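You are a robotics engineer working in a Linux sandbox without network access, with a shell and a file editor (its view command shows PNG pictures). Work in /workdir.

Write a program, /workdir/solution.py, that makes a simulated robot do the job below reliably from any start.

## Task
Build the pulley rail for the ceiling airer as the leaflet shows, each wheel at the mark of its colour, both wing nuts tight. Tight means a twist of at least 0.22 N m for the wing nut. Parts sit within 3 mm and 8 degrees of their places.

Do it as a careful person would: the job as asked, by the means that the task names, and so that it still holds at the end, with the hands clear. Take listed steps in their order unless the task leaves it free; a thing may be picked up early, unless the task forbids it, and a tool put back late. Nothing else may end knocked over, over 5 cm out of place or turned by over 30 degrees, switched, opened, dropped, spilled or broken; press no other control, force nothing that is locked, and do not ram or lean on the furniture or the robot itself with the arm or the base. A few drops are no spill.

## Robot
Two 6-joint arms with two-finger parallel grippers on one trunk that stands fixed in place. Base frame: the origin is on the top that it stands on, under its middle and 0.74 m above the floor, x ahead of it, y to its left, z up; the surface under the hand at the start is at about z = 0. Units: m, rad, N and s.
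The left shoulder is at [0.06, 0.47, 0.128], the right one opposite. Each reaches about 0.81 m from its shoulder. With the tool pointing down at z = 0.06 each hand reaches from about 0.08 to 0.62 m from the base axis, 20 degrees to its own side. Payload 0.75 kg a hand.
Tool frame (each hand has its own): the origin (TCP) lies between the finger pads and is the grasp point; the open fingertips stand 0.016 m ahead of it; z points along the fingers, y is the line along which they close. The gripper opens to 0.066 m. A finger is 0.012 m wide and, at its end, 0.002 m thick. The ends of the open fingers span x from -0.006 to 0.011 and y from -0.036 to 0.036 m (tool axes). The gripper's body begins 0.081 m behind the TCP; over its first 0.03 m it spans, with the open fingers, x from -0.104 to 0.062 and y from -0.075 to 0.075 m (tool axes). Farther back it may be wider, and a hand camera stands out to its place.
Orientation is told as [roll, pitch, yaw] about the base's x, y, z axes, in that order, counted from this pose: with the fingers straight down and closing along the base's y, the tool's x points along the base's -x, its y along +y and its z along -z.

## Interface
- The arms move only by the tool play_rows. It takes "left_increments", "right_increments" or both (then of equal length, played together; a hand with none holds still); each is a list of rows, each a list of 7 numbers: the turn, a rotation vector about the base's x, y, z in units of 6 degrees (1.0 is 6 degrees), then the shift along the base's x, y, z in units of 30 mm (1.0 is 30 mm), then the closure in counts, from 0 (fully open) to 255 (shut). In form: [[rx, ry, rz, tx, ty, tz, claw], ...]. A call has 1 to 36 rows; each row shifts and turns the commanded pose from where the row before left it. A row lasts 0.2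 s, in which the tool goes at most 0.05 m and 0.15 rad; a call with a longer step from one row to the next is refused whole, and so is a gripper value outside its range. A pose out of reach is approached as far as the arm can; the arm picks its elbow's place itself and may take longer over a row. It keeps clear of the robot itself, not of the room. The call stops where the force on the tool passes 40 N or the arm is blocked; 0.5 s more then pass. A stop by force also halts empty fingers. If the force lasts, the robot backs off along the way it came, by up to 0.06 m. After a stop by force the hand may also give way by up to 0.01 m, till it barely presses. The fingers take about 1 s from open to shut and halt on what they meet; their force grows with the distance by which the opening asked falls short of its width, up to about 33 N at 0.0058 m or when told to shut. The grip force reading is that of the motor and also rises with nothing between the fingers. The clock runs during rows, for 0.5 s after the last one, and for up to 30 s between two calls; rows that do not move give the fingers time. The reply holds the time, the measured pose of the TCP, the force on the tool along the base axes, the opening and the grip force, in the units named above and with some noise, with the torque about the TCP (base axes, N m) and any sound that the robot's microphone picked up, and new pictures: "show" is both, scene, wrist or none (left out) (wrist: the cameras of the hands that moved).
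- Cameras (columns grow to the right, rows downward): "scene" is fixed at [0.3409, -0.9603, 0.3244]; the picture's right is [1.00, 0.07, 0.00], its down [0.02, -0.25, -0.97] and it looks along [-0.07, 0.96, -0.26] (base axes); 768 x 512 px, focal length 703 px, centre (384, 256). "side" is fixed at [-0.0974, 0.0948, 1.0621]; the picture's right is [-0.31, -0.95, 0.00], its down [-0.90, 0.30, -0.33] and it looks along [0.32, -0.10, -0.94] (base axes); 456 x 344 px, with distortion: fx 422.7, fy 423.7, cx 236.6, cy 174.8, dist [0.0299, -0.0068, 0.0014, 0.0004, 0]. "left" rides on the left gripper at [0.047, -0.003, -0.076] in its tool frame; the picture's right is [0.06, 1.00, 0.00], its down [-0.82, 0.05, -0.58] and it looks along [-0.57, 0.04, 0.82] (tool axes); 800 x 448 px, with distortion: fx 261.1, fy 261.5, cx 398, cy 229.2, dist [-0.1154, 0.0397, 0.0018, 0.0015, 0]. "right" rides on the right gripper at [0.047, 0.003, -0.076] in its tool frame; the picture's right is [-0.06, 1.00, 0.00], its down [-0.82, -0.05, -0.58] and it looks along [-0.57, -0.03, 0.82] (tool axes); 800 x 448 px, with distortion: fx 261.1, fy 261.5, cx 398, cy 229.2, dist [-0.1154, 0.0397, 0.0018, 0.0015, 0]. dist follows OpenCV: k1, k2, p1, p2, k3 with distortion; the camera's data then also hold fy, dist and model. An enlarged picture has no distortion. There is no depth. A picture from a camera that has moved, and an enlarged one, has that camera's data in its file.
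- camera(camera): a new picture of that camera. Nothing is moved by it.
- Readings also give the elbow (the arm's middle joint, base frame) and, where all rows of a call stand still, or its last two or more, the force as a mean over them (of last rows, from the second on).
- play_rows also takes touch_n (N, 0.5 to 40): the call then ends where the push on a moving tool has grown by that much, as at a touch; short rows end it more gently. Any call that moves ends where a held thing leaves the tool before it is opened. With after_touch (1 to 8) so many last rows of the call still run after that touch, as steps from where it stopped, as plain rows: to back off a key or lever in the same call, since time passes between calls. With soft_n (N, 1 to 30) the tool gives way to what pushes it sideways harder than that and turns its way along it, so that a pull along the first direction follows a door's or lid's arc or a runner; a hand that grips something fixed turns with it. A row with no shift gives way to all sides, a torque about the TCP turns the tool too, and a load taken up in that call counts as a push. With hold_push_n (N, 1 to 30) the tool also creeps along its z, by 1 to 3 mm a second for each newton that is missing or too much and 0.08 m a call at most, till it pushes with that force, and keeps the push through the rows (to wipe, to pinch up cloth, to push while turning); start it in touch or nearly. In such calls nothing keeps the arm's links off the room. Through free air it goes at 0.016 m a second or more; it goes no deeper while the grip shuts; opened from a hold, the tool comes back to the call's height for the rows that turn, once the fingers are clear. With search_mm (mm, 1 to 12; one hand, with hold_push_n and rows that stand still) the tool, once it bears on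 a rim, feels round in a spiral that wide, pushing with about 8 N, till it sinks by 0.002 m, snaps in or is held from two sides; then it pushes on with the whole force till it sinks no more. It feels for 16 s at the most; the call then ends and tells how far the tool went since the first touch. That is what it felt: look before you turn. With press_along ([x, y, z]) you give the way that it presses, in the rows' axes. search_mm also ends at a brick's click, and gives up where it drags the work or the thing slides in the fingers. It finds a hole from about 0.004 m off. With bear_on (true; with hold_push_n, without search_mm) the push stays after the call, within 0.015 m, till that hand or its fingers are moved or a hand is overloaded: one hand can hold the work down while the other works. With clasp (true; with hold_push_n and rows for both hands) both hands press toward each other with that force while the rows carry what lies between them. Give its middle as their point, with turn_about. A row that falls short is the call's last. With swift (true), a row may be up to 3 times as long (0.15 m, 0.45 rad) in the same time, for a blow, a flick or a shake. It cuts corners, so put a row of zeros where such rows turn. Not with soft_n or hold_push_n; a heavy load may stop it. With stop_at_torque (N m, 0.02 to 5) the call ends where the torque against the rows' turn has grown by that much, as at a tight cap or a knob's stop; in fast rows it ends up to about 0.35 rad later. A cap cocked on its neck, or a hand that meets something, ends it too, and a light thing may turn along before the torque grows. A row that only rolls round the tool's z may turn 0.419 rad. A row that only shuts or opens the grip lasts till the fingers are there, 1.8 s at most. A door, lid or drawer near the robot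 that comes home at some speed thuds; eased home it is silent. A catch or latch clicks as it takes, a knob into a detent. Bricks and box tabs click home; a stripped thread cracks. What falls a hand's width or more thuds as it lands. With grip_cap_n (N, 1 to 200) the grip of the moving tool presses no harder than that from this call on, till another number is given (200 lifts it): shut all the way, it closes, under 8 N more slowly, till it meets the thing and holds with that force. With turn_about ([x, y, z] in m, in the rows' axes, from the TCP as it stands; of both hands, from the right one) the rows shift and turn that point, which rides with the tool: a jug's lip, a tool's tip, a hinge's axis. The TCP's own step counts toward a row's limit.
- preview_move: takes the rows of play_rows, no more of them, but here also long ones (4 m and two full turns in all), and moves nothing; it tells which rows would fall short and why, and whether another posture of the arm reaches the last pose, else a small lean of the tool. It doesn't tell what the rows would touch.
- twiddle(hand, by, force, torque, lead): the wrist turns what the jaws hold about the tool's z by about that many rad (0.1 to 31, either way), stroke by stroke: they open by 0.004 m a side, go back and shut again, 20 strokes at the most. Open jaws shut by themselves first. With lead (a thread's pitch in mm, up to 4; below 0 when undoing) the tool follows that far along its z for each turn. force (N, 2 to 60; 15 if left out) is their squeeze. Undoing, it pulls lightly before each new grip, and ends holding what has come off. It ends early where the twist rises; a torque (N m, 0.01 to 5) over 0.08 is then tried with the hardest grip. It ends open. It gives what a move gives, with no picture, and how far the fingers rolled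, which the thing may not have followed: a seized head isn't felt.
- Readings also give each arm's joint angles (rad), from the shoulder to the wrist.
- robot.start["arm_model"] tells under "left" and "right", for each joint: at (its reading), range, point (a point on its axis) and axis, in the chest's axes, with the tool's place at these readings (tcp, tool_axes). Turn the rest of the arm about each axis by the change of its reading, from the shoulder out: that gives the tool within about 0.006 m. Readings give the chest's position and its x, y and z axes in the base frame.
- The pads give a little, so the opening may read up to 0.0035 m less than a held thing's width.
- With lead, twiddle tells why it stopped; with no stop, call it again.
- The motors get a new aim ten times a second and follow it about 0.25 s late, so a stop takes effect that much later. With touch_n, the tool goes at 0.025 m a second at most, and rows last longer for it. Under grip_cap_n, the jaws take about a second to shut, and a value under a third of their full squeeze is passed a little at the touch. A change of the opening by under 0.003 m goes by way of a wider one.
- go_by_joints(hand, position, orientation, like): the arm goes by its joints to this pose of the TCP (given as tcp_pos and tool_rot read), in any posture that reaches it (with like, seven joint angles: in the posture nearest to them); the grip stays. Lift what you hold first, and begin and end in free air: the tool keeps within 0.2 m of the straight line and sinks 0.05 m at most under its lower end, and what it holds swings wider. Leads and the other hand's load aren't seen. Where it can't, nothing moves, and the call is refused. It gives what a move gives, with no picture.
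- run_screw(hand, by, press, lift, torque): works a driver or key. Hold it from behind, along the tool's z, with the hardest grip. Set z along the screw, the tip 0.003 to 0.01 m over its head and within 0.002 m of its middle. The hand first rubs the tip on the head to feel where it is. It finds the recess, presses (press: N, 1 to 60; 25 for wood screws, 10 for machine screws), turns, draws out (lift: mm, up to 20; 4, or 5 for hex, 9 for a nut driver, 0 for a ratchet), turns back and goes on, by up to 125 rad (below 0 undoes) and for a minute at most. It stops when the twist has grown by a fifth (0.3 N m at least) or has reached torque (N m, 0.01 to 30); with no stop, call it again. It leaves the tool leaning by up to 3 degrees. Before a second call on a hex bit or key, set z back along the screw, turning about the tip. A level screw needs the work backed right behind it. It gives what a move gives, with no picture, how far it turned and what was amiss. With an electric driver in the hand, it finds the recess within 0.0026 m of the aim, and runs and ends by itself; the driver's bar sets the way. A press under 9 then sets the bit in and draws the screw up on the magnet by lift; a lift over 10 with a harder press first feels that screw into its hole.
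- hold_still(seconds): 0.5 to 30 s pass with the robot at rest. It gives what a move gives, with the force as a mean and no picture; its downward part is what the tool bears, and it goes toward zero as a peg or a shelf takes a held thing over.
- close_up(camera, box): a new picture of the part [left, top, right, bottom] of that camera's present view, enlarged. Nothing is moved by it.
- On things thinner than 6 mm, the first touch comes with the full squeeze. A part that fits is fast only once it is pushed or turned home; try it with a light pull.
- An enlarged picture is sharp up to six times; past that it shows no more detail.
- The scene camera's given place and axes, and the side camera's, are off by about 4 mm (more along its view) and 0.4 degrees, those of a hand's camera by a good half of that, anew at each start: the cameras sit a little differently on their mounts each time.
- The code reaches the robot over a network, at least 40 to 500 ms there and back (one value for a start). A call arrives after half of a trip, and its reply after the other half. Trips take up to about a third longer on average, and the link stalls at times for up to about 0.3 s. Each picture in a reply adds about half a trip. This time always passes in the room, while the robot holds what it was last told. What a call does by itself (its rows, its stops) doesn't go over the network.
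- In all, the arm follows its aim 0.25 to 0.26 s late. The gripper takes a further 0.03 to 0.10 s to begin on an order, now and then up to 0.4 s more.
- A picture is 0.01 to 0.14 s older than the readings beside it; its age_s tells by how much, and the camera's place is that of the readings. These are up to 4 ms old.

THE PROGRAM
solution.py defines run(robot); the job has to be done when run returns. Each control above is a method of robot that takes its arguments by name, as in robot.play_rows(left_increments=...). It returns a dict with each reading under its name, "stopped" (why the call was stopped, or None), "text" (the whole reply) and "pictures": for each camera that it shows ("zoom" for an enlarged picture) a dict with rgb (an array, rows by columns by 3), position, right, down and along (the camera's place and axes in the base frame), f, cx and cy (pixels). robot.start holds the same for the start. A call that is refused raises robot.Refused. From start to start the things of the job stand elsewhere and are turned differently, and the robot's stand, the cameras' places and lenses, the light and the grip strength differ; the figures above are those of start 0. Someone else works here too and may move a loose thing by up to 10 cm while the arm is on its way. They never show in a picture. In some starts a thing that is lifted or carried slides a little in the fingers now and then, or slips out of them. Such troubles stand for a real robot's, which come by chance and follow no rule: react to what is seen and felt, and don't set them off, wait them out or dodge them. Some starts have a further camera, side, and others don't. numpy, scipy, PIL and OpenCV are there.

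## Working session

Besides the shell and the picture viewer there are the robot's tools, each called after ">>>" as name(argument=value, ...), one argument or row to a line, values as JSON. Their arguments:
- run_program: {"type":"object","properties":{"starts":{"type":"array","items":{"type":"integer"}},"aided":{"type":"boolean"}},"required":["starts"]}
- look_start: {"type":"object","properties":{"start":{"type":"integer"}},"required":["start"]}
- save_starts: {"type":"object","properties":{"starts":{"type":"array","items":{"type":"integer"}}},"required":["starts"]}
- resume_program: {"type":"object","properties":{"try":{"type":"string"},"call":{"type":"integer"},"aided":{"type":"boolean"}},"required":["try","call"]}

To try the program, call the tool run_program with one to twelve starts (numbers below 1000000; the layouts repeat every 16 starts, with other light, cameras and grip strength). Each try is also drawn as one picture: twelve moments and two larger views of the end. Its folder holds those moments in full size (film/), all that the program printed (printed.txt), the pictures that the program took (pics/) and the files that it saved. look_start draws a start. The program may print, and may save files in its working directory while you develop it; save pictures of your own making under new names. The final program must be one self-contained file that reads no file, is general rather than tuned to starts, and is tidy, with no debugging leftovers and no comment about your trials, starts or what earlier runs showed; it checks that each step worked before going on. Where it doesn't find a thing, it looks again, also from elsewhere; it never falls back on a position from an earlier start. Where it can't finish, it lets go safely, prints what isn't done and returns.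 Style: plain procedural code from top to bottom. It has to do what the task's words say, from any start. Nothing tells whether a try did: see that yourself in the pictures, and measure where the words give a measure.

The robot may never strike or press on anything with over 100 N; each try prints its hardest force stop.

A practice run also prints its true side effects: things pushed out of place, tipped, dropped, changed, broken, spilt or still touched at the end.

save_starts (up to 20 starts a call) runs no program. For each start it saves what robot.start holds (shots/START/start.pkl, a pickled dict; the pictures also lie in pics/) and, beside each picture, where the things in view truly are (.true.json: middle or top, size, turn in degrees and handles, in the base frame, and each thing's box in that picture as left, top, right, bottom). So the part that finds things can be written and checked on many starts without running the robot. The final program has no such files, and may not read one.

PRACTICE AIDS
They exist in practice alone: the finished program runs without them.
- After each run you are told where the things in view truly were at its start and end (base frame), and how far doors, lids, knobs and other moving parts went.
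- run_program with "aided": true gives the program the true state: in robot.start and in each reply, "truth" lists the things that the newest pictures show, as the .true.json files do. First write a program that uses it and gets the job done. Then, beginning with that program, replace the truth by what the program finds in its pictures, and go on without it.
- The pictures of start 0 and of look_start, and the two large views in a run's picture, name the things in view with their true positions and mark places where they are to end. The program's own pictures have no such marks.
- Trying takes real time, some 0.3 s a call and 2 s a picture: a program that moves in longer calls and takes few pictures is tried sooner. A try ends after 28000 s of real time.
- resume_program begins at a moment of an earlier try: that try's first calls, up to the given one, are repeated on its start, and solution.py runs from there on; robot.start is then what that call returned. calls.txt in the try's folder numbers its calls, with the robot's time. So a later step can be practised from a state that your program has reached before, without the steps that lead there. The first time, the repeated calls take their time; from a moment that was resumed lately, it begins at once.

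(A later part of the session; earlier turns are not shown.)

```bash
cd /workdir && cat src/d_fit.py src/e_shapes.py src/f_move.py
```

```text
# ---------------------------------------------------------------- fitting outlines to pictures
# An outline is an array of edge samples: point (3), direction of the edge (3), weight.

def line(a, b, n, weight=1.0):
    a, b = np.array(a, float), np.array(b, float)
    along = (np.arange(n)[:, None] + 0.5) / n
    return np.c_[a + (b - a) * along, np.tile((b - a) / np.linalg.norm(b - a), (n, 1)), np.full(n, weight)]


def arc(centre, radius, n, middle=0.0, half=np.pi, weight=1.0):
    a = middle + half * (2 * (np.arange(n) + 0.5) / n - 1)
    c, s, zero = np.cos(a), np.sin(a), np.zeros(n)
    return np.c_[np.add(centre, radius * np.c_[c, s, zero]), -s, c, zero, zero + weight]


def flanks(x, y, radius, z0, z1, eye, n, weight=1.0):
    """The two straight silhouette lines of an upright cylinder."""
    toward = np.arctan2(eye[1] - y, eye[0] - x)
    half = np.arccos(radius / max(np.hypot(eye[0] - x, eye[1] - y), radius))
    feet = [(x + radius * np.cos(a), y + radius * np.sin(a)) for a in (toward - half, toward + half)]
    return np.vstack([line((*foot, z0), (*foot, z1), n, weight) for foot in feet])


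def unhidden(samples, eye, cylinders):
    """The samples that no upright cylinder (x, y, radius, z0, z1) hides from the eye."""
    keep = np.ones(len(samples), bool)
    d = eye - samples[:, :3]
    flat = np.maximum((d[:, :2] ** 2).sum(1), 1e-12)
    for x, y, radius, z0, z1 in cylinders:
        t0, t1 = (np.clip((z - samples[:, 2]) / np.maximum(d[:, 2], 1e-6), 0, 1) for z in (z0, z1))
        q = samples[:, :2] - (x, y)
        t = np.clip(-(q * d[:, :2]).sum(1) / flat, t0, t1)
        keep &= (t1 <= t0 + 1e-4) | (np.linalg.norm(q + t[:, None] * d[:, :2], axis=1) > radius)
    return samples[keep]


def softened(pic):
    """Brightness and two colour differences, on a scale where grain is about even."""
    if 'soft' not in pic:
        root = np.sqrt(pic['rgb'].astype(np.float32) + 4)
        mix = np.array([[1 / 3, 1 / 3, 1 / 3], [0.9, 0, -0.9], [-0.5, 1, -0.5]], np.float32)
        pic['soft'] = cv2.GaussianBlur(cv2.transform(root, mix), (0, 0), 0.7 if 'dist' in pic else 1.0)
    return pic['soft']


def in_picture(pic, T, samples, blind):
    """The samples that are in sight, with their pixel places and edge normals."""
    points = apply(T, samples[:, :3])
    uv = project(pic, points)
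    rows, cols = pic['rgb'].shape[:2]
    ok = (points[:, 2] > 0.02) & (uv.min(1) > 3) & (uv[:, 0] < cols - 4) & (uv[:, 1] < rows - 4)
    if blind is not None:
        ok[ok] = ~blind[uv[ok, 1].round().astype(int), uv[ok, 0].round().astype(int)]
    samples, uv = samples[ok], uv[ok]
    t = project(pic, apply(T, samples[:, :3] + 1e-5 * samples[:, 3:6])) - uv
    t /= np.linalg.norm(t, axis=1)[:, None] + 1e-12
    return samples, uv, np.c_[-t[:, 1], t[:, 0]]


def nearest_edges(pic, uv, normals, reach):
    """For each sample, how far along its normal the likeliest edge lies, and that edge's strength."""
    s = np.arange(-np.ceil(reach) - 1, np.ceil(reach) + 1.01, 0.5)
    profile = 0
    for aside in (-1.5, 0, 1.5):
        q = (uv + aside * normals[:, ::-1] * (1, -1))[:, None] + s[None, :, None] * normals[:, None]
        q = q.astype(np.float32)
        profile = profile + cv2.remap(softened(pic), q[..., 0], q[..., 1], cv2.INTER_LINEAR,
                                      borderMode=cv2.BORDER_REPLICATE) / 3
    slope = np.linalg.norm(profile[:, 2:] - profile[:, :-2], axis=2)
    left, mid, right = slope[:, :-2], slope[:, 1:-1], slope[:, 2:]
    s = s[2:-2]
    merit = ((mid >= left) & (mid > right)) * mid ** 0.7 * np.exp(-0.5 * (s / (0.8 * reach)) ** 2)
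    i, k = np.arange(len(uv)), merit.argmax(1)
    a, b, c = left[i, k], mid[i, k], right[i, k]
    offset = s[k] + np.clip(0.25 * (a - c) / np.minimum(a - 2 * b + c, -1e-9), -0.5, 0.5)
    return offset, np.where(merit[i, k] > 0, b, 0.0)


def refine(pic, outline, T, prior, sigma, reaches, blind=None):
    """Pulls a pose (thing in camera) onto the picture's edges.

    Returns the pose, the share of the outline that lies on edges, and the fit's information matrix."""
    information, share = np.zeros((6, 6)), 0.0
    spring = np.diag(1 / np.asarray(sigma, float) ** 2)
    for reach in reaches:
        samples, uv, normals = in_picture(pic, T, outline(inv(T)[:3, 3]), blind)
        if len(samples) < 12:
            return T, 0.0, np.zeros((6, 6))
        offset, strength = nearest_edges(pic, uv, normals, reach)
        J = np.stack([((project(pic, apply(stepped(T, d), samples[:, :3])) - uv) * normals).sum(1) * 1e6
                      for d in np.eye(6) * 1e-6], 1)
        trust = samples[:, 6] * strength ** 2 / (strength ** 2 + FAINT_EDGE ** 2)
        scale = max(reach / 3, 0.6)
        x = np.zeros(6)
        for _ in range(4):
            w = trust / (1 + ((offset - J @ x) / scale) ** 2) / (2 * scale) ** 2
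            information = J.T @ (w[:, None] * J)
            x = np.linalg.solve(information + spring, J.T @ (w * offset) - spring @ step_between(prior, T))
        T = stepped(T, x)
        share = (trust * np.exp(-0.5 * ((offset - J @ x) / 0.9) ** 2)).sum() / samples[:, 6].sum()
    return T, share, information


def edge_maps(pic, shrink):
    """Edge strength in eight directions, on a coarser grid."""
    if ('maps', shrink) not in pic:
        small = cv2.resize(softened(pic), None, fx=1 / shrink, fy=1 / shrink, interpolation=cv2.INTER_AREA)
        gx, gy = (cv2.Sobel(small, cv2.CV_32F, a, b) / 8 for a, b in ((1, 0), (0, 1)))
        xx, xy, yy = (gx * gx).sum(2), (gx * gy).sum(2), (gy * gy).sum(2)
        strength = np.sqrt(xx + yy)
        strength /= strength + 0.25
        angle = np.arctan2(2 * xy, xx - yy)
        maps = [strength * np.maximum(np.cos(angle - k * np.pi / 4), 0) ** 2 for k in range(8)]
        pic['maps', shrink] = [cv2.GaussianBlur(m.astype(np.float32), (0, 0), 0.7) for m in maps]
    return pic['maps', shrink]


def best_shifts(pic, outline, guesses, span, blind=None, keep=3):
    """Slides each guessed pose up to span (m) across the view and returns the best matches."""
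    found = []
    for T in guesses:
        samples, uv, normals = in_picture(pic, T, outline(inv(T)[:3, 3]), blind)
        if len(samples) < 12:
            continue
        middle = apply(T, samples[:, :3]).mean(0)
        shrink = 1 if pic['f'] / middle[2] < 3000 else 2 if pic['f'] / middle[2] < 9000 else 3
        n = int(span * pic['f'] / middle[2] / shrink) + 2
        maps = [cv2.copyMakeBorder(m, n, n + 1, n, n + 1, cv2.BORDER_CONSTANT) for m in edge_maps(pic, shrink)]
        bins = np.round(np.arctan2(normals[:, 1], normals[:, 0]) / (np.pi / 8)).astype(int) % 8
        cells = np.round((uv + 0.5) / shrink - 0.5).astype(int)
        score = np.zeros((2 * n + 1, 2 * n + 1), np.float32)
        for (u, v), k, w in zip(cells, bins, samples[:, 6].astype(np.float32)):
            score += w * maps[k][v:v + 2 * n + 1, u:u + 2 * n + 1]
        v, u = np.unravel_index(score.argmax(), score.shape)
        moved = rays(pic, project(pic, middle) + shrink * np.array([u - n, v - n])) * middle[2]
        found.append((score.max() / samples[:, 6].sum(), pose(shift=moved - middle) @ T))
    return [T for _, T in sorted(found, key=lambda item: -item[0])[:keep]]


def locate(pic, outline, guess, sigma, span, depth, blind=None, turns=((0, 0, 0),), reaches=(5, 4, 3, 2, 2)):
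    """Finds a thing within span (m) across and depth (m) along the line of sight from a guess."""
    sight = guess[:3, 3] / np.linalg.norm(guess[:3, 3])
    count = int(np.ceil(depth / (0.025 * np.linalg.norm(guess[:3, 3]))))
    guesses = [pose(shift=sight * d) @ guess @ pose(turn)
               for d in np.linspace(-depth, depth, 2 * count + 1) for turn in turns]
    best = (guess, 0.0, np.zeros((6, 6)))
    for T in best_shifts(pic, outline, guesses, span, blind):
        fit = refine(pic, outline, T, guess, sigma, reaches, blind)
        if fit[1] > best[1]:
            best = fit
    return best

# ---------------------------------------------------------------- what the parts look like
# Each outline is given in the part's own frame: origin under its middle, z up.

def round_outline(kind, eye):
    """Edges of a spacer, roller, washer, bush or wheel as seen from the eye."""
    part = PARTS[kind]
    R, H, bore = part['radius'], part['height'], part['bore']
    near = np.arctan2(eye[1], eye[0])
    far = near + np.pi
    if kind == 'bush':
        return np.vstack([
            arc((0, 0, H - 0.001), R, 20, far, 1.0), arc((0, 0, 0.0004), 0.01093, 28, near, 1.5),
            flanks(0, 0, R, 0.008, H - 0.001, eye, 5, 0.6), arc((0, 0, H - 0.001), R, 12, near, 1.2, 0.6),
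            arc((0, 0, H), R - 0.001, 24, weight=0.3), arc((0, 0, H), bore, 32, weight=0.6),
            arc((0, 0, 0.002), R, 12, near, 1.2, 0.6)])
    edges = [arc((0, 0, H - 0.0004), R, 26, far, 1.45), arc((0, 0, 0.0004), R, 24, near, 1.25),
             arc((0, 0, H - 0.0002), R - 0.0002, 16, near, 1.2, 0.3),
             arc((0, 0, H - part['chamfer']), bore, 24, weight=0.5),
             arc((0, 0, H), bore + part['chamfer'], 24, weight=0.4)]
    if kind == 'wheel':
        edges += [arc((0, 0, H), 0.019, 16, near, 1.45, 0.5), arc((0, 0, H), 0.013, 16, far, 1.45, 0.5)]
    elif kind != 'washer':
        edges += [flanks(0, 0, R, 0.001, H - 0.001, eye, 8)]
    return np.vstack(edges)


def nut_outline(eye):
    """The rims of a wing nut's hub and the silhouettes of its wings, which stand along x."""
    def flat(points):
        return (100 * (points[:, :2] - eye[:2]) / (eye[2] - points[:, 2:3])).astype(np.float32)
    top, wings = (0, 0, HUB_HEIGHT), []
    hub = np.vstack([arc(top, HUB_RADIUS - 0.00033, 48), arc(top, PARTS['nut']['bore'], 32),
                     arc((0, 0, 0.0004), HUB_RADIUS, 16, np.arctan2(eye[1], eye[0]), 1.25, 0.5)])
    for s in (1, -1):
        corners = np.array([(s * x, y, z) for x, z in WING for y in (-0.0015, 0.0015)])
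        rim = corners[cv2.convexHull(flat(corners), returnPoints=False)[:, 0]]
        hub = hub[[cv2.pointPolygonTest(flat(rim), point.tolist(), True) < -0.3 for point in flat(hub)]]
        wings += [line(a, b, 1 + int(np.linalg.norm(b - a) / 0.0018), 0.8) for a, b in zip(rim, np.roll(rim, -1, 0))]
    wings = np.vstack(wings)
    wings = wings[(np.abs(wings[:, 0]) > HUB_RADIUS + 0.0005) | (wings[:, 2] > HUB_HEIGHT + 0.001)]
    return np.vstack([hub, unhidden(wings, eye, [(0, 0, HUB_RADIUS - 0.0003, 0, HUB_HEIGHT - 0.0003)])])


def slab_outline(length, sides, z, eye, counts):
    """The four upper edges of a flat bar; an edge whose side face shows is a less sure one."""
    edges = []
    for s, y in zip((-1, 1), sides):
        edges.append(line((0.002 - length / 2, y, z), (length / 2 - 0.002, y, z), counts[0],
                          0.4 if s * eye[1] > s * y else 1.0))
        edges.append(line((s * length / 2, sides[0] + 0.002, z), (s * length / 2, sides[1] - 0.002, z), counts[1],
                          0.4 if s * eye[0] > length / 2 else 1.0))
    return edges


def rail_outline(eye, fitted=()):
    """Edges of the rail with the parts (kind, x, y, z) that sit on it."""
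    edges = slab_outline(0.3596, (-0.02775, 0.0315), RAIL_TOP, eye, (90, 16))
    edges += [arc((s * 0.169, 0, RAIL_TOP), 0.0037, 14) for s in (1, -1)]
    for x, _ in AXLES:
        edges += [line((x - 0.009, y, RAIL_TOP), (x + 0.009, y, RAIL_TOP), 8) for y in (-0.02495, -0.0152)]
        edges += [line((x + s, -0.023, RAIL_TOP), (x + s, -0.017, RAIL_TOP), 5) for s in (-0.011, 0.011)]
    solids = []
    for places, radius, top in ((STUDS, 0.00393, 0.0375), (AXLES, 0.00395, 0.0287), (PINS, 0.00246, 0.0196)):
        for x, y in places:
            near = np.arctan2(eye[1] - y, eye[0] - x)
            edges += [flanks(x, y, radius, RAIL_TOP + 0.001, top - 0.001, eye, 8, 0.8),
                      arc((x, y, top), radius, 8, near + np.pi, 1.2, 0.7),
                      arc((x, y, RAIL_TOP), radius, 8, near, 1.2, 0.8)]
            solids.append((x, y, radius - 0.0002, RAIL_TOP + 0.0002, top - 0.0002))
    for kind, x, y, z in fitted:
        part = PARTS[kind]
        edges.append(round_outline(kind, eye - (x, y, z))[::2] + (x, y, z, 0, 0, 0, 0))
        solids.append((x, y, part['radius'] - 0.0012, z + 0.001, z + part['height'] - 0.0012))
        if kind == 'bush':
            solids.append((x, y, 0.0105, z, z + 0.002))
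    return unhidden(np.vstack(edges), eye, solids)


def stud_outline(eye):
    """The end of a stud that stands out over a washer; origin on the table under it."""
    return np.vstack([arc((0, 0, STUD_TOP), 0.00305, 32), flanks(0, 0, 0.00393, NUT_SEAT + 0.0005, 0.0375, eye, 10)])


def plate_outline(eye, seated=False):
    edges = slab_outline(0.32, (-0.026, 0.026), PLATE_THICK, eye, (80, 16))
    edges += [arc((x, 0, PLATE_THICK), PLATE_HOLE, 16) for x, _ in (AXLES if seated else AXLES + STUDS)]
    return unhidden(np.vstack(edges), eye, [(x, y, 0.0036, PLATE_THICK, 0.007) for x, y in AXLES if seated])


def finger_outline(gap):
    """The edges of both fingertips, in the tool's frame."""
    edges = []
    for s in (1, -1):
        near, outer, knuckle, far, root = (FINGER + (0, gap / 2, 0)) * (1, s, 1)
        edges += [line(near, far, 8), line(outer, knuckle, 24), line(far, root, 24), line(near, outer, 2)]
    return np.vstack(edges)


def behind_fingers(arm, pic, margin=3):
    """The pixels that the gripper hides."""
    blind = np.zeros(pic['rgb'].shape[:2], np.uint8)
    near, outer, knuckle, far, root = FINGER
    knuckle, root = outer + 2.9 * (knuckle - outer), far + 1.7 * (root - far)
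    rim = np.array([root + (0, 0.13, 0), root, far, near, outer, knuckle, knuckle + (0, 0.15, 0)])
    for s in (1, -1):
        corners = (rim + (0, pic['gap'] / 2, 0)) * (1, s, 1)
        points = np.vstack([np.linspace(a, b, 12) for a, b in zip(corners, corners[1:])])
        cv2.fillPoly(blind, [project(pic, apply(inv(true_mount(arm)), points)).round().astype(np.int32)], 1)
    if pic.get('load') is not None:
        points = apply(inv(true_mount(arm)), pic['load'])
        cv2.fillConvexPoly(blind, cv2.convexHull(project(pic, points[points[:, 2] > 0.015]).astype(np.int32)), 1)
    return cv2.dilate(blind, np.ones((2 * margin + 1,) * 2, np.uint8)) > 0

# ---------------------------------------------------------------- moving
# 'aim' is the commanded pose, 'sag' how far the joints' commands lie from their readings, friction aside.

def take_readings(job, reply):
    for hand, arm in job['arms'].items():
        arm['read'], arm['gap'] = tool_pose(reply, hand), reply[hand + '_finger_gap']


def aim_after_stop(arm, before, after, why):
    if 'measured' in why:
        return arm['read']
    shift, turn = (after - before)[:3, 3], rotvec(after @ inv(before))
    aim = after.copy()
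    if turn @ turn > 1e-6:
        aim[:3, :3] = (pose(turn * (turn @ rotvec(arm['read'] @ inv(after))) / (turn @ turn)) @ after)[:3, :3]
    if shift @ shift > 1e-10:
        aim[:3, 3] += shift * (shift @ (arm['read'] - after)[:3, 3]) / (shift @ shift)
    return aim


def rows_of(chain, claw):
    return [np.r_[rotvec(b @ inv(a)) / TURN_UNIT, (b - a)[:3, 3] / SHIFT_UNIT, claw].tolist()
            for a, b in zip(chain, chain[1:])]


def play(job, arm, aims, **options):
    """Commands one pose a row, and returns the last reply."""
    for first in range(0, len(aims), 36):
        chain = [arm['aim']] + aims[first:first + 36]
        rows = rows_of(chain, arm['claw'])
        reply = job['robot'].play_rows(**{arm['hand'] + '_increments': rows}, **options)
        take_readings(job, reply)
        arm['aim'] = chain[-1]
        if reply['stopped']:
            row = re.search(r'row (\d+)', reply['stopped'])
            k = min(int(row.group(1)), len(rows)) if row else len(rows)
            arm['aim'] = aim_after_stop(arm, chain[k - 1], chain[k], reply['stopped'])
            arm['unsure'] = True
            break
    if arm['holds'] and not grips(arm, arm['holds']['kind']):
        raise Setback('the %s slipped out of the fingers' % release(arm)['kind'])
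    return reply


def grips(arm, kind):
    return abs(arm['gap'] - GRIP_WIDTH[family(kind)] + 0.001) < 0.0035


def release(arm):
    """Notes that the hand is empty again, and returns what it held."""
    held, arm['holds'] = arm['holds'], None
    if held['kind'] == 'plate':
        arm['sag'] = held['sag']
    return held


def between(arm, A, B, step=0.04, least=1):
    """Poses on a straight line from A to B, turning the way that the joints allow."""
    qa, qb = joints(arm, A), joints(arm, B)
    n = max(least, int(np.ceil(np.linalg.norm((B - A)[:3, 3]) / step)))
    while True:
        poses = [forward(arm, qa + (qb - qa) * k / n) for k in range(1, n)] + [B]
        for k, T in enumerate(poses[:-1], 1):
            T[:3, 3] = (A + (B - A) * k / n)[:3, 3]
        if all(np.linalg.norm(rotvec(b @ inv(a))) < 0.14 for a, b in zip([A] + poses, poses)):
            return poses
        n += 1 + n // 8


def aim_for(arm, T, offset=0.0):
    return forward(arm, joints(arm, as_read(arm, T)) + arm['sag'] + offset)


def route(arm, aims, step=0.04):
    return [T for a, b in zip([arm['aim']] + aims, aims) for T in between(arm, a, b, step)]


def move(job, arm, poses, rest=0, **options):
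    aims = route(arm, [aim_for(arm, T) for T in poses])
    return play(job, arm, aims + aims[-1:] * rest, **options)


def raised(T, height):
    return pose(shift=(0, 0, height)) @ T


def arrive(job, arm, poses):
    """Follows poses so that at the last one every joint comes from the side that it keeps while the tool goes down."""
    sides = np.where(joints(arm, raised(poses[-1], -0.02)) > joints(arm, poses[-1]), 1, -1)
    sides[:2] = -sides[3], 1
    wound, end = (aim_for(arm, poses[-1], sides * (k * FRICTION - SHORT_OF)) for k in (-2.5, 1))
    aims = route(arm, [aim_for(arm, T) for T in poses[:-1]] + [wound])
    if play(job, arm, aims + [wound] * 2 + between(arm, wound, end, least=5) + [end])['stopped']:
        raise Setback('the %s arm was stopped on its way' % arm['hand'])
    arm['sides'], arm['sag'] = sides, joints(arm, end) - joints(arm, arm['read']) - sides * FRICTION


def off_goal(T, goal, hold, lever):
    """How far a tool at T leaves a part from its goal; height and lean count little, yaw as at the end of a lever."""
    return np.r_[(goal - T @ hold)[:3, 3] * (1, 1, 0.2), rotvec(goal @ inv(T @ hold)) * (0.03, 0.03, lever)]


def lower(job, arm, hold, goal, lever=0.01, step=0.004, **options):
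    """Brings a part's place in the tool down to a goal, no joint turning back; tells whether it met something."""
    start, change = joints(arm, arm['read']), np.zeros(6)
    for _ in range(3):
        misses = np.stack([off_goal(true_tool(arm, forward(arm, start + arm['sides'] * (change + d))), goal, hold, lever)
                           for d in np.vstack([np.zeros(6), np.eye(6) * 1e-5])], 1)
        J = (misses[:, :1] - misses[:, 1:]) * 1e5
        change = nnls(J, misses[:, 0] + J @ change)[0]
    end = forward(arm, joints(arm, arm['aim']) + arm['sides'] * change)
    aims = between(arm, arm['aim'], end, step, 3)
    return bool(play(job, arm, aims + [end], **options)['stopped'])


def settle(job, arm, hold, goal, tolerance, lever=0.01):
    """Comes down in short steps until a part's place in the tool is right over a goal, and near it."""
    for attempt in range(4):
        if attempt:
            arrive(job, arm, [raised(goal, 0.014) @ inv(hold)])
        for height in (0.007, 0.0035, 0.002, 0.001):
            if lower(job, arm, hold, raised(goal, height), lever, touch_n=8):
                job['trace'].append('touched')  #D
                rise(job, arm, 0.02)
                break
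            miss = off_goal(where(arm), goal, hold, lever)
            size, lean = np.linalg.norm(miss[[0, 1, 5]]), np.linalg.norm(miss[3:5]) / 0.03
            job['trace'].append('%.1f/%.0f/%.1f' % (size * 1e3, -miss[2] * 5e3, np.degrees(lean)))  #D
            if lean > 0.025 or miss[2] > 0.0002:
                break
            if height < 0.005 and size < tolerance * (1 + 0.3 * attempt):
                return True
        job['trace'].append('|')  #D
    return False


def poised(arm, height):
    """The joints' commands at which the arm bears on nothing and is just about to move up (or down) by a height."""
    q = joints(arm, arm['read'])
    return q + arm['sag'] + FRICTION * np.tanh((joints(arm, raised(arm['read'], height)) - q) / 0.004)


def rise(job, arm, height, step=0.01):
    """Goes straight up, or down for a height below 0."""
    start = forward(arm, poised(arm, 0.02 * np.sign(height)))
    play(job, arm, between(arm, arm['aim'], start) + between(arm, start, raised(start, height), step))
    if arm['unsure'] and height > 0:
        rebase(job, arm, arm['aim'])


def rock(job, arm, force, sway):
    """Presses straight down with a force while the wrist sways in a spiral, out to an angle and back."""
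    q = joints(arm, arm['read'])
    levers = np.array([(forward(arm, q + d) - forward(arm, q))[2, 3] for d in np.eye(6) * 1e-5]) * 1e5
    pressed = q + arm['sag'] - FRICTION * np.tanh(levers / 0.1) - force * levers / STIFFNESS
    aims = [forward(arm, pressed + sway * np.sin(k * np.pi / 20) * np.array([0, 0, 0, np.cos(k), np.sin(k), 0]))
            for k in range(21 if sway else 1)]
    play(job, arm, between(arm, arm['aim'], aims[0], least=2) + aims)


def set_gap(job, arm, gap, **options):
    arm['claw'] = float(np.clip(255 * (1 - gap / FULL_GAP), 0, 255))
    return play(job, arm, [arm['aim']], **options)


def rebase(job, arm, T):
    """Goes to a pose by the joints, so that the commanded pose is known exactly; if that is refused, it stays."""
    angles = Rotation.from_matrix(T[:3, :3] @ np.diag([-1.0, 1.0, -1.0])).as_euler('xyz')
    try:
        reply = job['robot'].go_by_joints(hand=arm['hand'], position=T[:3, 3].tolist(), orientation=angles.tolist())
    except job['robot'].Refused:
        return
    take_readings(job, reply)
    arm['aim'], arm['unsure'] = T, False
```

```bash
cd /workdir && cat src/g_calib.py src/h_see.py src/i_world.py
```

```text
# ---------------------------------------------------------------- learning the arms' errors
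# One filter holds both arms' errors and the places (x, y, yaw) of the rail and of the plate on its rest.

SLOTS = {'left': slice(0, 15), 'right': slice(15, 30), 'rail': slice(30, 33), 'plate': slice(33, 36)}


def start_filter(job):
    spread = [0.04] * 6 + [0.003] * 3 + [0.003] * 3 + [0.0022] * 3
    job['state'], job['covariance'] = np.zeros(36), np.diag(np.square(spread * 2 + [0.1] * 6))
    for hand, arm in job['arms'].items():
        arm['errors'] = job['state'][SLOTS[hand]]


def plate_is_on(job):
    return any(seat[0] == 'plate' for seat in job['fitted'])


def bar_level(job, name):
    return 0.0 if name == 'rail' else PLATE_SEAT if plate_is_on(job) else PLATE_REST


def bar_pose(job, name, state=None):
    x, y, yaw = (job['state'] if state is None else state)[SLOTS[name]]
    return pose((0, 0, yaw), (x, y, bar_level(job, name)))


def loosen(job, name, shift, turn):
    """Allows for a bar having been pushed."""
    job['covariance'][SLOTS[name], SLOTS[name]] += np.diag(np.square([shift, shift, turn]))


def tie(job, name, other):
    """Has one bar lie right over or under the other, within the play of the plate's holes."""
    state, P, a, b = job['state'], job['covariance'], SLOTS[name], SLOTS[other]
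    state[a] = state[b] + (0, 0, np.pi * round((state[a][2] - state[b][2]) / np.pi))
    P[a] = P[b]
    P[:, a] = P[:, b]
    loosen(job, name, 0.0005, 0.003)


def with_slack(information, spread, T=np.eye(4)):
    """Weakens a fit by an unknown small turn and shift, taken about the pose T in the thing's frame."""
    G = np.zeros((6, 6))
    G[:3, :3] = G[3:, 3:] = T[:3, :3]
    G[3:, :3] = np.cross(T[:3, 3], T[:3, :3].T).T
    G = G * spread
    return information - information @ G @ np.linalg.solve(np.eye(6) + G.T @ information @ G, G.T @ information)


def learn(job, predict, seen, information):
    """Corrects the filter by a pose that was seen, unless that pose is far from what the filter allows."""
    state, P = job['state'].copy(), job['covariance']
    values, vectors = np.linalg.eigh(information)
    root = (vectors * np.sqrt(np.maximum(values, 0))).T
    for _ in range(2):
        miss = root @ step_between(seen, predict(state))
        J = np.stack([root @ step_between(seen, predict(state + d)) - miss for d in np.eye(36) * 1e-6], 1) * 1e6
        S = J @ P @ J.T + np.eye(6)
        gain, surprise = np.linalg.solve(S, J @ P).T, J @ (state - job['state']) - miss
        state = job['state'] + gain @ surprise
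    misfit = surprise @ np.linalg.solve(S, surprise)
    if misfit < 60:
        job['state'][:], job['covariance'] = state, P - gain @ S @ gain.T
    return misfit


def in_camera(arm, pic, place, state):
    return inv(true_camera(arm, pic, state[SLOTS[arm['hand']]])) @ place(state)


def expected(job, arm, pic, place):
    """Where in the camera a thing at place(state) should lie, and how unsure that is."""
    guess = in_camera(arm, pic, place, job['state'])
    J = np.stack([step_between(guess, in_camera(arm, pic, place, job['state'] + d)) for d in np.eye(36) * 1e-6], 1)
    return guess, np.sqrt(np.maximum(np.diag(J @ job['covariance'] @ J.T), 0)) * 1e6


def learn_from(job, arm, pic, seen, information, place):
    """The same for a thing on the table, whose pose is place(state)."""
    information = with_slack(information / (8 if 'dist' in pic else 3), [0.002] * 3 + [0.0004] * 3,
                             inv(seen) @ inv(true_mount(arm)))
    return learn(job, partial(in_camera, arm, pic, place), seen, information)


def learn_fingers(job, arm, pic):
    seen, share, information = locate(pic, lambda eye: finger_outline(pic['gap']), inv(true_mount(arm)),
                                      [0.006] * 3 + [0.005] * 3, 0.008, 0.006)
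    if share > 0.6:
        learn(job, lambda state: inv(true_mount(arm, state[SLOTS[arm['hand']]])), seen,
              with_slack(information / 3, [0.001] * 3 + [0.0002] * 3))
    return share > 0.6

# ---------------------------------------------------------------- finding things on the table

def from_above(arm, pic, z, cell):
    """The picture laid flat at height z: colours relative to the table's, what is in sight, the grid's corner."""
    camera = true_camera(arm, pic)
    reach = 1.35 * camera[2, 3]
    corner = np.round((camera[:2, 3] - reach) / cell) * cell
    steps = np.arange(int(2 * reach / cell)) * cell
    x, y = np.meshgrid(corner[0] + steps, corner[1] + steps, indexing='ij')
    points = apply(inv(camera), np.stack([x, y, np.full_like(x, z)], -1))
    uv = project(pic, points).astype(np.float32)
    clear = (~behind_fingers(arm, pic)).astype(np.uint8)
    clear[:2] = clear[-2:] = clear[:, :2] = clear[:, -2:] = 0
    sight = (cv2.remap(clear, uv, None, cv2.INTER_NEAREST) > 0) & (points[..., 2] > 0.02)
    sight &= np.hypot(x - camera[0, 3], y - camera[1, 3]) < reach
    return cv2.remap(tones(pic), uv, None, cv2.INTER_LINEAR), sight, corner


def log_colours(rgb):
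    mix = np.array([[1 / 3, 1 / 3, 1 / 3], [1, -1, 0], [0, 1, -1]], np.float32)
    return cv2.transform(np.log(rgb.astype(np.float32) + 12), mix)


def tones(pic):
    """Brightness, redness and yellowness, each counted from that of the table top."""
    if 'tones' not in pic:
        colours = log_colours(cv2.GaussianBlur(pic['rgb'], (0, 0), 0.6))
        sample = colours[:170:3, ::3].reshape(-1, 3)
        wood = sample[(sample[:, 0] > 4.2) & (sample[:, 1] + sample[:, 2] > 0.12) & (np.abs(sample[:, 1:]).max(1) < 0.5)]
        table = np.median(wood if len(wood) > 100 else sample, axis=0)
        for _ in range(4):
            like = sample[np.linalg.norm((sample - table) / (0.35, 0.07, 0.07), axis=1) < 1]
            table = like.mean(0) if len(like) else table
        pic['tones'] = colours - table
    return pic['tones']


def near_tone(tone, middle, spread):
    return np.exp(-0.5 * (((tone - np.float32(middle)) / np.float32(spread)) ** 2).sum(-1))


def rough_bar(arm, pic, name, z):
    """The places (x, y, yaw) where a box the size of the rail or the plate best covers that bar's colour."""
    cell = 0.004
    length, width = (0.36, 0.06) if name == 'rail' else (0.32, 0.052)
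    tone, sight, corner = from_above(arm, pic, z, cell)
    if name == 'rail':
        like = (tone[..., 1] + tone[..., 2] < -0.2) & (tone[..., 1] > -0.4) & (tone[..., 0] > -0.8)
    else:
        like = (tone[..., 1] < -0.4) & (tone[..., 2] < -0.05) & (tone[..., 2] > -0.55)
    like, other = (like & sight).astype(np.float32), (wood(tone) & ~like & sight).astype(np.float32)
    x, y = np.meshgrid(*[np.arange(-52, 53) * cell] * 2, indexing='ij')
    found = []
    for yaw in np.radians(np.arange(-90, 90, 2.5)):
        along, across = np.abs(x * np.cos(yaw) + y * np.sin(yaw)), np.abs(y * np.cos(yaw) - x * np.sin(yaw))
        inside = ((along < length / 2) & (across < width / 2)).astype(np.float32)
        round_it = ((along < length / 2 + 0.02) & (across < width / 2 + 0.02)) - inside
        score = (cv2.filter2D(like, -1, inside - 1.5 * round_it, borderType=cv2.BORDER_CONSTANT)
                 - 0.5 * cv2.filter2D(other, -1, inside, borderType=cv2.BORDER_CONSTANT)) / inside.sum()
        for _ in range(2):
            i, j = np.unravel_index(score.argmax(), score.shape)
            found.append((score[i, j], corner[0] + i * cell, corner[1] + j * cell, yaw))
            score[max(i - 25, 0):i + 25, max(j - 40, 0):j + 40] = 0
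    places = []
    for score, x, y, yaw in sorted(found, reverse=True):
        if score > 0.24 and all(np.hypot(x - other[0], y - other[1]) > 0.1 for other in places):
            places.append((x, y, yaw))
    return places[:2]


def bar_outline(job, name):
    return partial(plate_outline, seated=plate_is_on(job)) if name == 'plate' else partial(rail_outline, fitted=job['fitted'])


def turn_grid(spread, step):
    counts = np.minimum(np.round(np.asarray(spread) / step), 1).astype(int)
    axes = [np.linspace(-s, s, 2 * n + 1) * n for s, n in zip(spread, counts)]
    return [(a, b, c) for a in axes[0] for b in axes[1] for c in axes[2]]


def find_bar(job, arm, pic, name):
    """Looks for the rail or the plate all over a wide picture; if it is not where the filter has it, starts anew."""
    view, blind, fits = inv(true_camera(arm, pic)), behind_fingers(arm, pic), []
    for x, y, yaw in rough_bar(arm, pic, name, bar_level(job, name) + PLATE_THICK):
        for turn in (0, np.pi) if name == 'rail' else (0,):
            guess = view @ pose((0, 0, yaw + turn), (x, y, bar_level(job, name)))
            fits.append(locate(pic, bar_outline(job, name), guess, [0.06] * 3 + [0.02] * 3, 0.03, 0.022, blind,
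                               turn_grid((0.06, 0.06, 0.025), 0.02), (7, 5, 4, 3, 2, 2)) + ((x, y, yaw + turn),))
        job['dbg'] = [round(f[1], 2) for f in fits]  #D
        seen, share, information, place = max(fits, key=lambda fit: fit[1])
        if share > 0.6:
            break
    else:
        return False
    if name in job['found'] and learn_from(job, arm, pic, seen, information, partial(bar_pose, job, name)) < 60:
        return True
    job['found'].add(name)
    job['state'][SLOTS[name]] = place
    job['covariance'][SLOTS[name]] = job['covariance'][:, SLOTS[name]] = 0
    loosen(job, name, 0.1, 0.3)
    return learn_from(job, arm, pic, seen, information, partial(bar_pose, job, name)) < 60


def follow_bar(job, arm, pic, name, least=100):
    """Fits the rail or the plate near where the filter has it; returns its pose in the camera, or None."""
    place, blind, outline = partial(bar_pose, job, name), behind_fingers(arm, pic), bar_outline(job, name)
    guess, spread = expected(job, arm, pic, place)
    if len(in_picture(pic, guess, outline(inv(guess)[:3, 3]), blind)[0]) < least:
        return None
    span = min(3 * spread[3:].max() + 0.002, 0.04)
    seen, share, information = locate(pic, outline, guess, 3 * spread + ([0.005] * 3 + [0.002] * 3), span, span / 2,
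                                      blind, turn_grid(1.5 * spread[:3], (0.04, 0.03, 0.02)))
    job['dbg'] = (round(share, 2),)  #D
    if share < 0.58:
        return None
    m = learn_from(job, arm, pic, seen, information, place)
    job['dbg'] = (round(share, 2), round(m))  #D
    return seen if m < 60 else None


def wood(tone):
    return np.linalg.norm(tone / np.float32((0.6, 0.13, 0.14)), axis=2) < 1


def blobs(arm, pic):
    """The small patches of a wide picture that are not table: place, weight, and likeness to each kind of part."""
    cell = 0.0015
    tone, sight, corner = from_above(arm, pic, 0.01, cell)
    eye = true_camera(arm, pic)[:3, 3]
    bare = (wood(tone) & sight).astype(np.float32)
    tone = tone - cv2.blur(tone * bare[..., None], (45, 45)) / (cv2.blur(bare, (45, 45))[..., None] + 0.02)
    odd = np.linalg.norm(tone / np.float32((0.42, 0.12, 0.13)), axis=2) > 1
    square, found = np.ones((3, 3), np.uint8), []
    border = cv2.dilate((~sight).astype(np.uint8), square) > 0
    masks = [(odd, [kind for kind in LOOKS if kind != 'washer'])]
    masks += [((tone[..., 1] > level) & (tone[..., 2] > 0.02), ['washer']) for level in (0.26, 0.33)]
    for mask, kinds in masks:
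        mask = cv2.morphologyEx((mask & sight).astype(np.uint8), cv2.MORPH_CLOSE, square)
        count, labels, stats, _ = cv2.connectedComponentsWithStats(mask)
        for k in set(range(1, count)) - set(labels[border]):
            if not 60e-6 < stats[k, 4] * cell ** 2 < 3500e-6:
                continue
            cells = np.argwhere(labels == k)
            middle, sides, angle = cv2.minAreaRect(cells.astype(np.int32))
            place, (width, length) = corner + np.array(middle) * cell, np.sort(sides) + 1
            slant = np.linalg.norm(place - eye[:2]) / eye[2]
            look = np.r_[width * cell * 1000, length * cell * 1000 - 14 * slant, len(cells) / (width * length),
                         tone[labels == k].mean(0)]
            likeness = {kind: 1 / (1 + (((look - np.array(LOOKS[kind])[:, 0]) / np.array(LOOKS[kind])[:, 1]) ** 2)
                                   .sum() / 8) ** 3 for kind in kinds}
            if max(likeness.values()) > 0.02:
                found.append((place, 1 / (0.15 + slant ** 2), likeness, np.radians(angle + 90 * (sides[0] < sides[1]))))
    return found


def things_in(job, views):
    """What stands on the table, gathered from pictures given as (arm, picture)."""
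    groups = []
    for blob in sorted((blob for view in views for blob in blobs(*view)), key=lambda blob: -blob[1]):
        group = next((group for group in groups if np.linalg.norm(group[0][0] - blob[0]) < 0.016), None)
        groups.append([blob]) if group is None else group.append(blob)
    things = []
    for group in groups:
        weights = np.array([blob[1] for blob in group])
        scores = {kind: weights @ [blob[2].get(kind, 0) for blob in group] / (weights.sum() + 1) for kind in LOOKS}
        kind, place = max(scores, key=scores.get), weights @ [blob[0] for blob in group] / weights.sum()
        on_rail = (np.abs(apply(inv(bar_pose(job, 'rail')), np.r_[place, 0])[:2]) < (0.18, 0.03)).all()
        if scores[kind] > 0.07 and not on_rail:
            things.append(dict(kind=kind, score=scores[kind], place=place, yaw=group[0][3],
                               z=PEG_HEIGHT * (kind == 'washer')))
    if not plate_is_on(job):
        x, y, yaw = job['state'][SLOTS['plate']]
        things.append(dict(kind='plate', score=1.0, place=np.array([x, y]), yaw=yaw, z=PLATE_REST))
    return things


def stands_of(job):
    """The plate's rest and the washers' holder, as obstacles."""
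    rest = [(x, y, 0.012, PLATE_REST) for x in (-0.1, 0.1) for y in (-0.03, -0.015, 0, 0.015, 0.03)]
    rest += [(x, 0, 0.024, 0.004) for x in np.linspace(-0.16, 0.16, 17)]
    stands = [(*apply(bar_pose(job, 'plate'), (x, y, 0))[:2], radius, top) for x, y, radius, top in rest]
    for thing in likeliest(job, 'washer', 2):
        stands += [(*thing['place'], 0.036, 0.004), (*thing['place'], 0.003, 0.018)]
    return stands


def likeliest(job, kind, count):
    return sorted((thing for thing in job['things'] if thing['kind'] == kind), key=lambda thing: -thing['score'])[:count]


def map_places():
    return MAP_CORNER + MAP_CELL * np.stack(np.meshgrid(*map(np.arange, MAP_SIZE), indexing='ij'), -1)


def chart(job, views):
    """Maps where the table is bare, and turns all that is not part of the job into obstacles (x, y, radius, top)."""
    places = map_places()
    bare, seen, pale = (np.zeros(MAP_SIZE) for _ in range(3))
    for arm, pic in views:
        tone, sight, corner = from_above(arm, pic, 0.0, MAP_CELL / 2)
        index = ((places - corner) / (MAP_CELL / 2))[..., ::-1].astype(np.float32)
        clean = cv2.morphologyEx((wood(tone) & sight).astype(np.uint8), cv2.MORPH_OPEN, np.ones((5, 5), np.uint8))
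        white = sight & (tone[..., 0] > 0) & (tone[..., 1] + tone[..., 2] < -0.15)
        eye = true_camera(arm, pic)[:3, 3]
        weight = 1 / (0.15 + ((places - eye[:2]) ** 2).sum(2) / eye[2] ** 2)
        for total, mask in ((bare, clean), (seen, sight), (pale, white)):
            total += weight * cv2.remap(mask.astype(np.uint8), index, None, cv2.INTER_NEAREST)
    bare, seen, pale = bare > 0.3 * seen, seen > 0, pale > 0.2 * seen
    ours = np.zeros(MAP_SIZE, bool)
    for name, length, width in (('rail', 0.19, 0.045), ('plate', 0.2, 0.042)):
        local = apply(inv(bar_pose(job, name)), np.dstack([places, np.zeros(MAP_SIZE)]))
        ours |= (np.abs(local[..., 0]) < length) & (np.abs(local[..., 1]) < width)
    for thing in job['things']:
        if thing['score'] > 0.12:
            ours |= np.linalg.norm(places - thing['place'], axis=2) < 0.014 + shape_of(thing['kind'])['radius']
    for x, y, radius, _ in job['stands']:
        ours |= np.linalg.norm(places - (x, y), axis=2) < 0.014 + radius
    other = cv2.morphologyEx((seen & ~bare & ~ours).astype(np.uint8), cv2.MORPH_OPEN, np.ones((2, 2), np.uint8))
    # A large pale thing is a leaflet on its stand: it leans back from its near edge. All else is taken to be low.
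    board = cv2.morphologyEx(other, cv2.MORPH_OPEN, np.ones((21, 21), np.uint8))
    count, labels = cv2.connectedComponents(board)
    board = np.isin(labels, [k for k in range(1, count) if pale[labels == k].mean() > 0.6])
    board = (cv2.dilate(board.astype(np.uint8), np.ones((7, 7), np.uint8)) & other) > 0
    depth = np.zeros(MAP_SIZE)
    for i in range(1, MAP_SIZE[0]):
        depth[i] = board[i] * (depth[i - 1] + MAP_CELL)
    tops = np.where(board, np.minimum(0.005 + 1.75 * depth, 0.28), 0.06)
    keep = (other > 0) & (np.indices(MAP_SIZE) % 2 == 0).all(0)
    job['others'] = np.c_[places[keep], np.full(keep.sum(), 0.005), tops[keep]]
    job['dbg'] = (bare, seen, other, tops)  #D


def shape_of(kind):
    return PARTS['wheel' if kind in COLOURS else kind]
```

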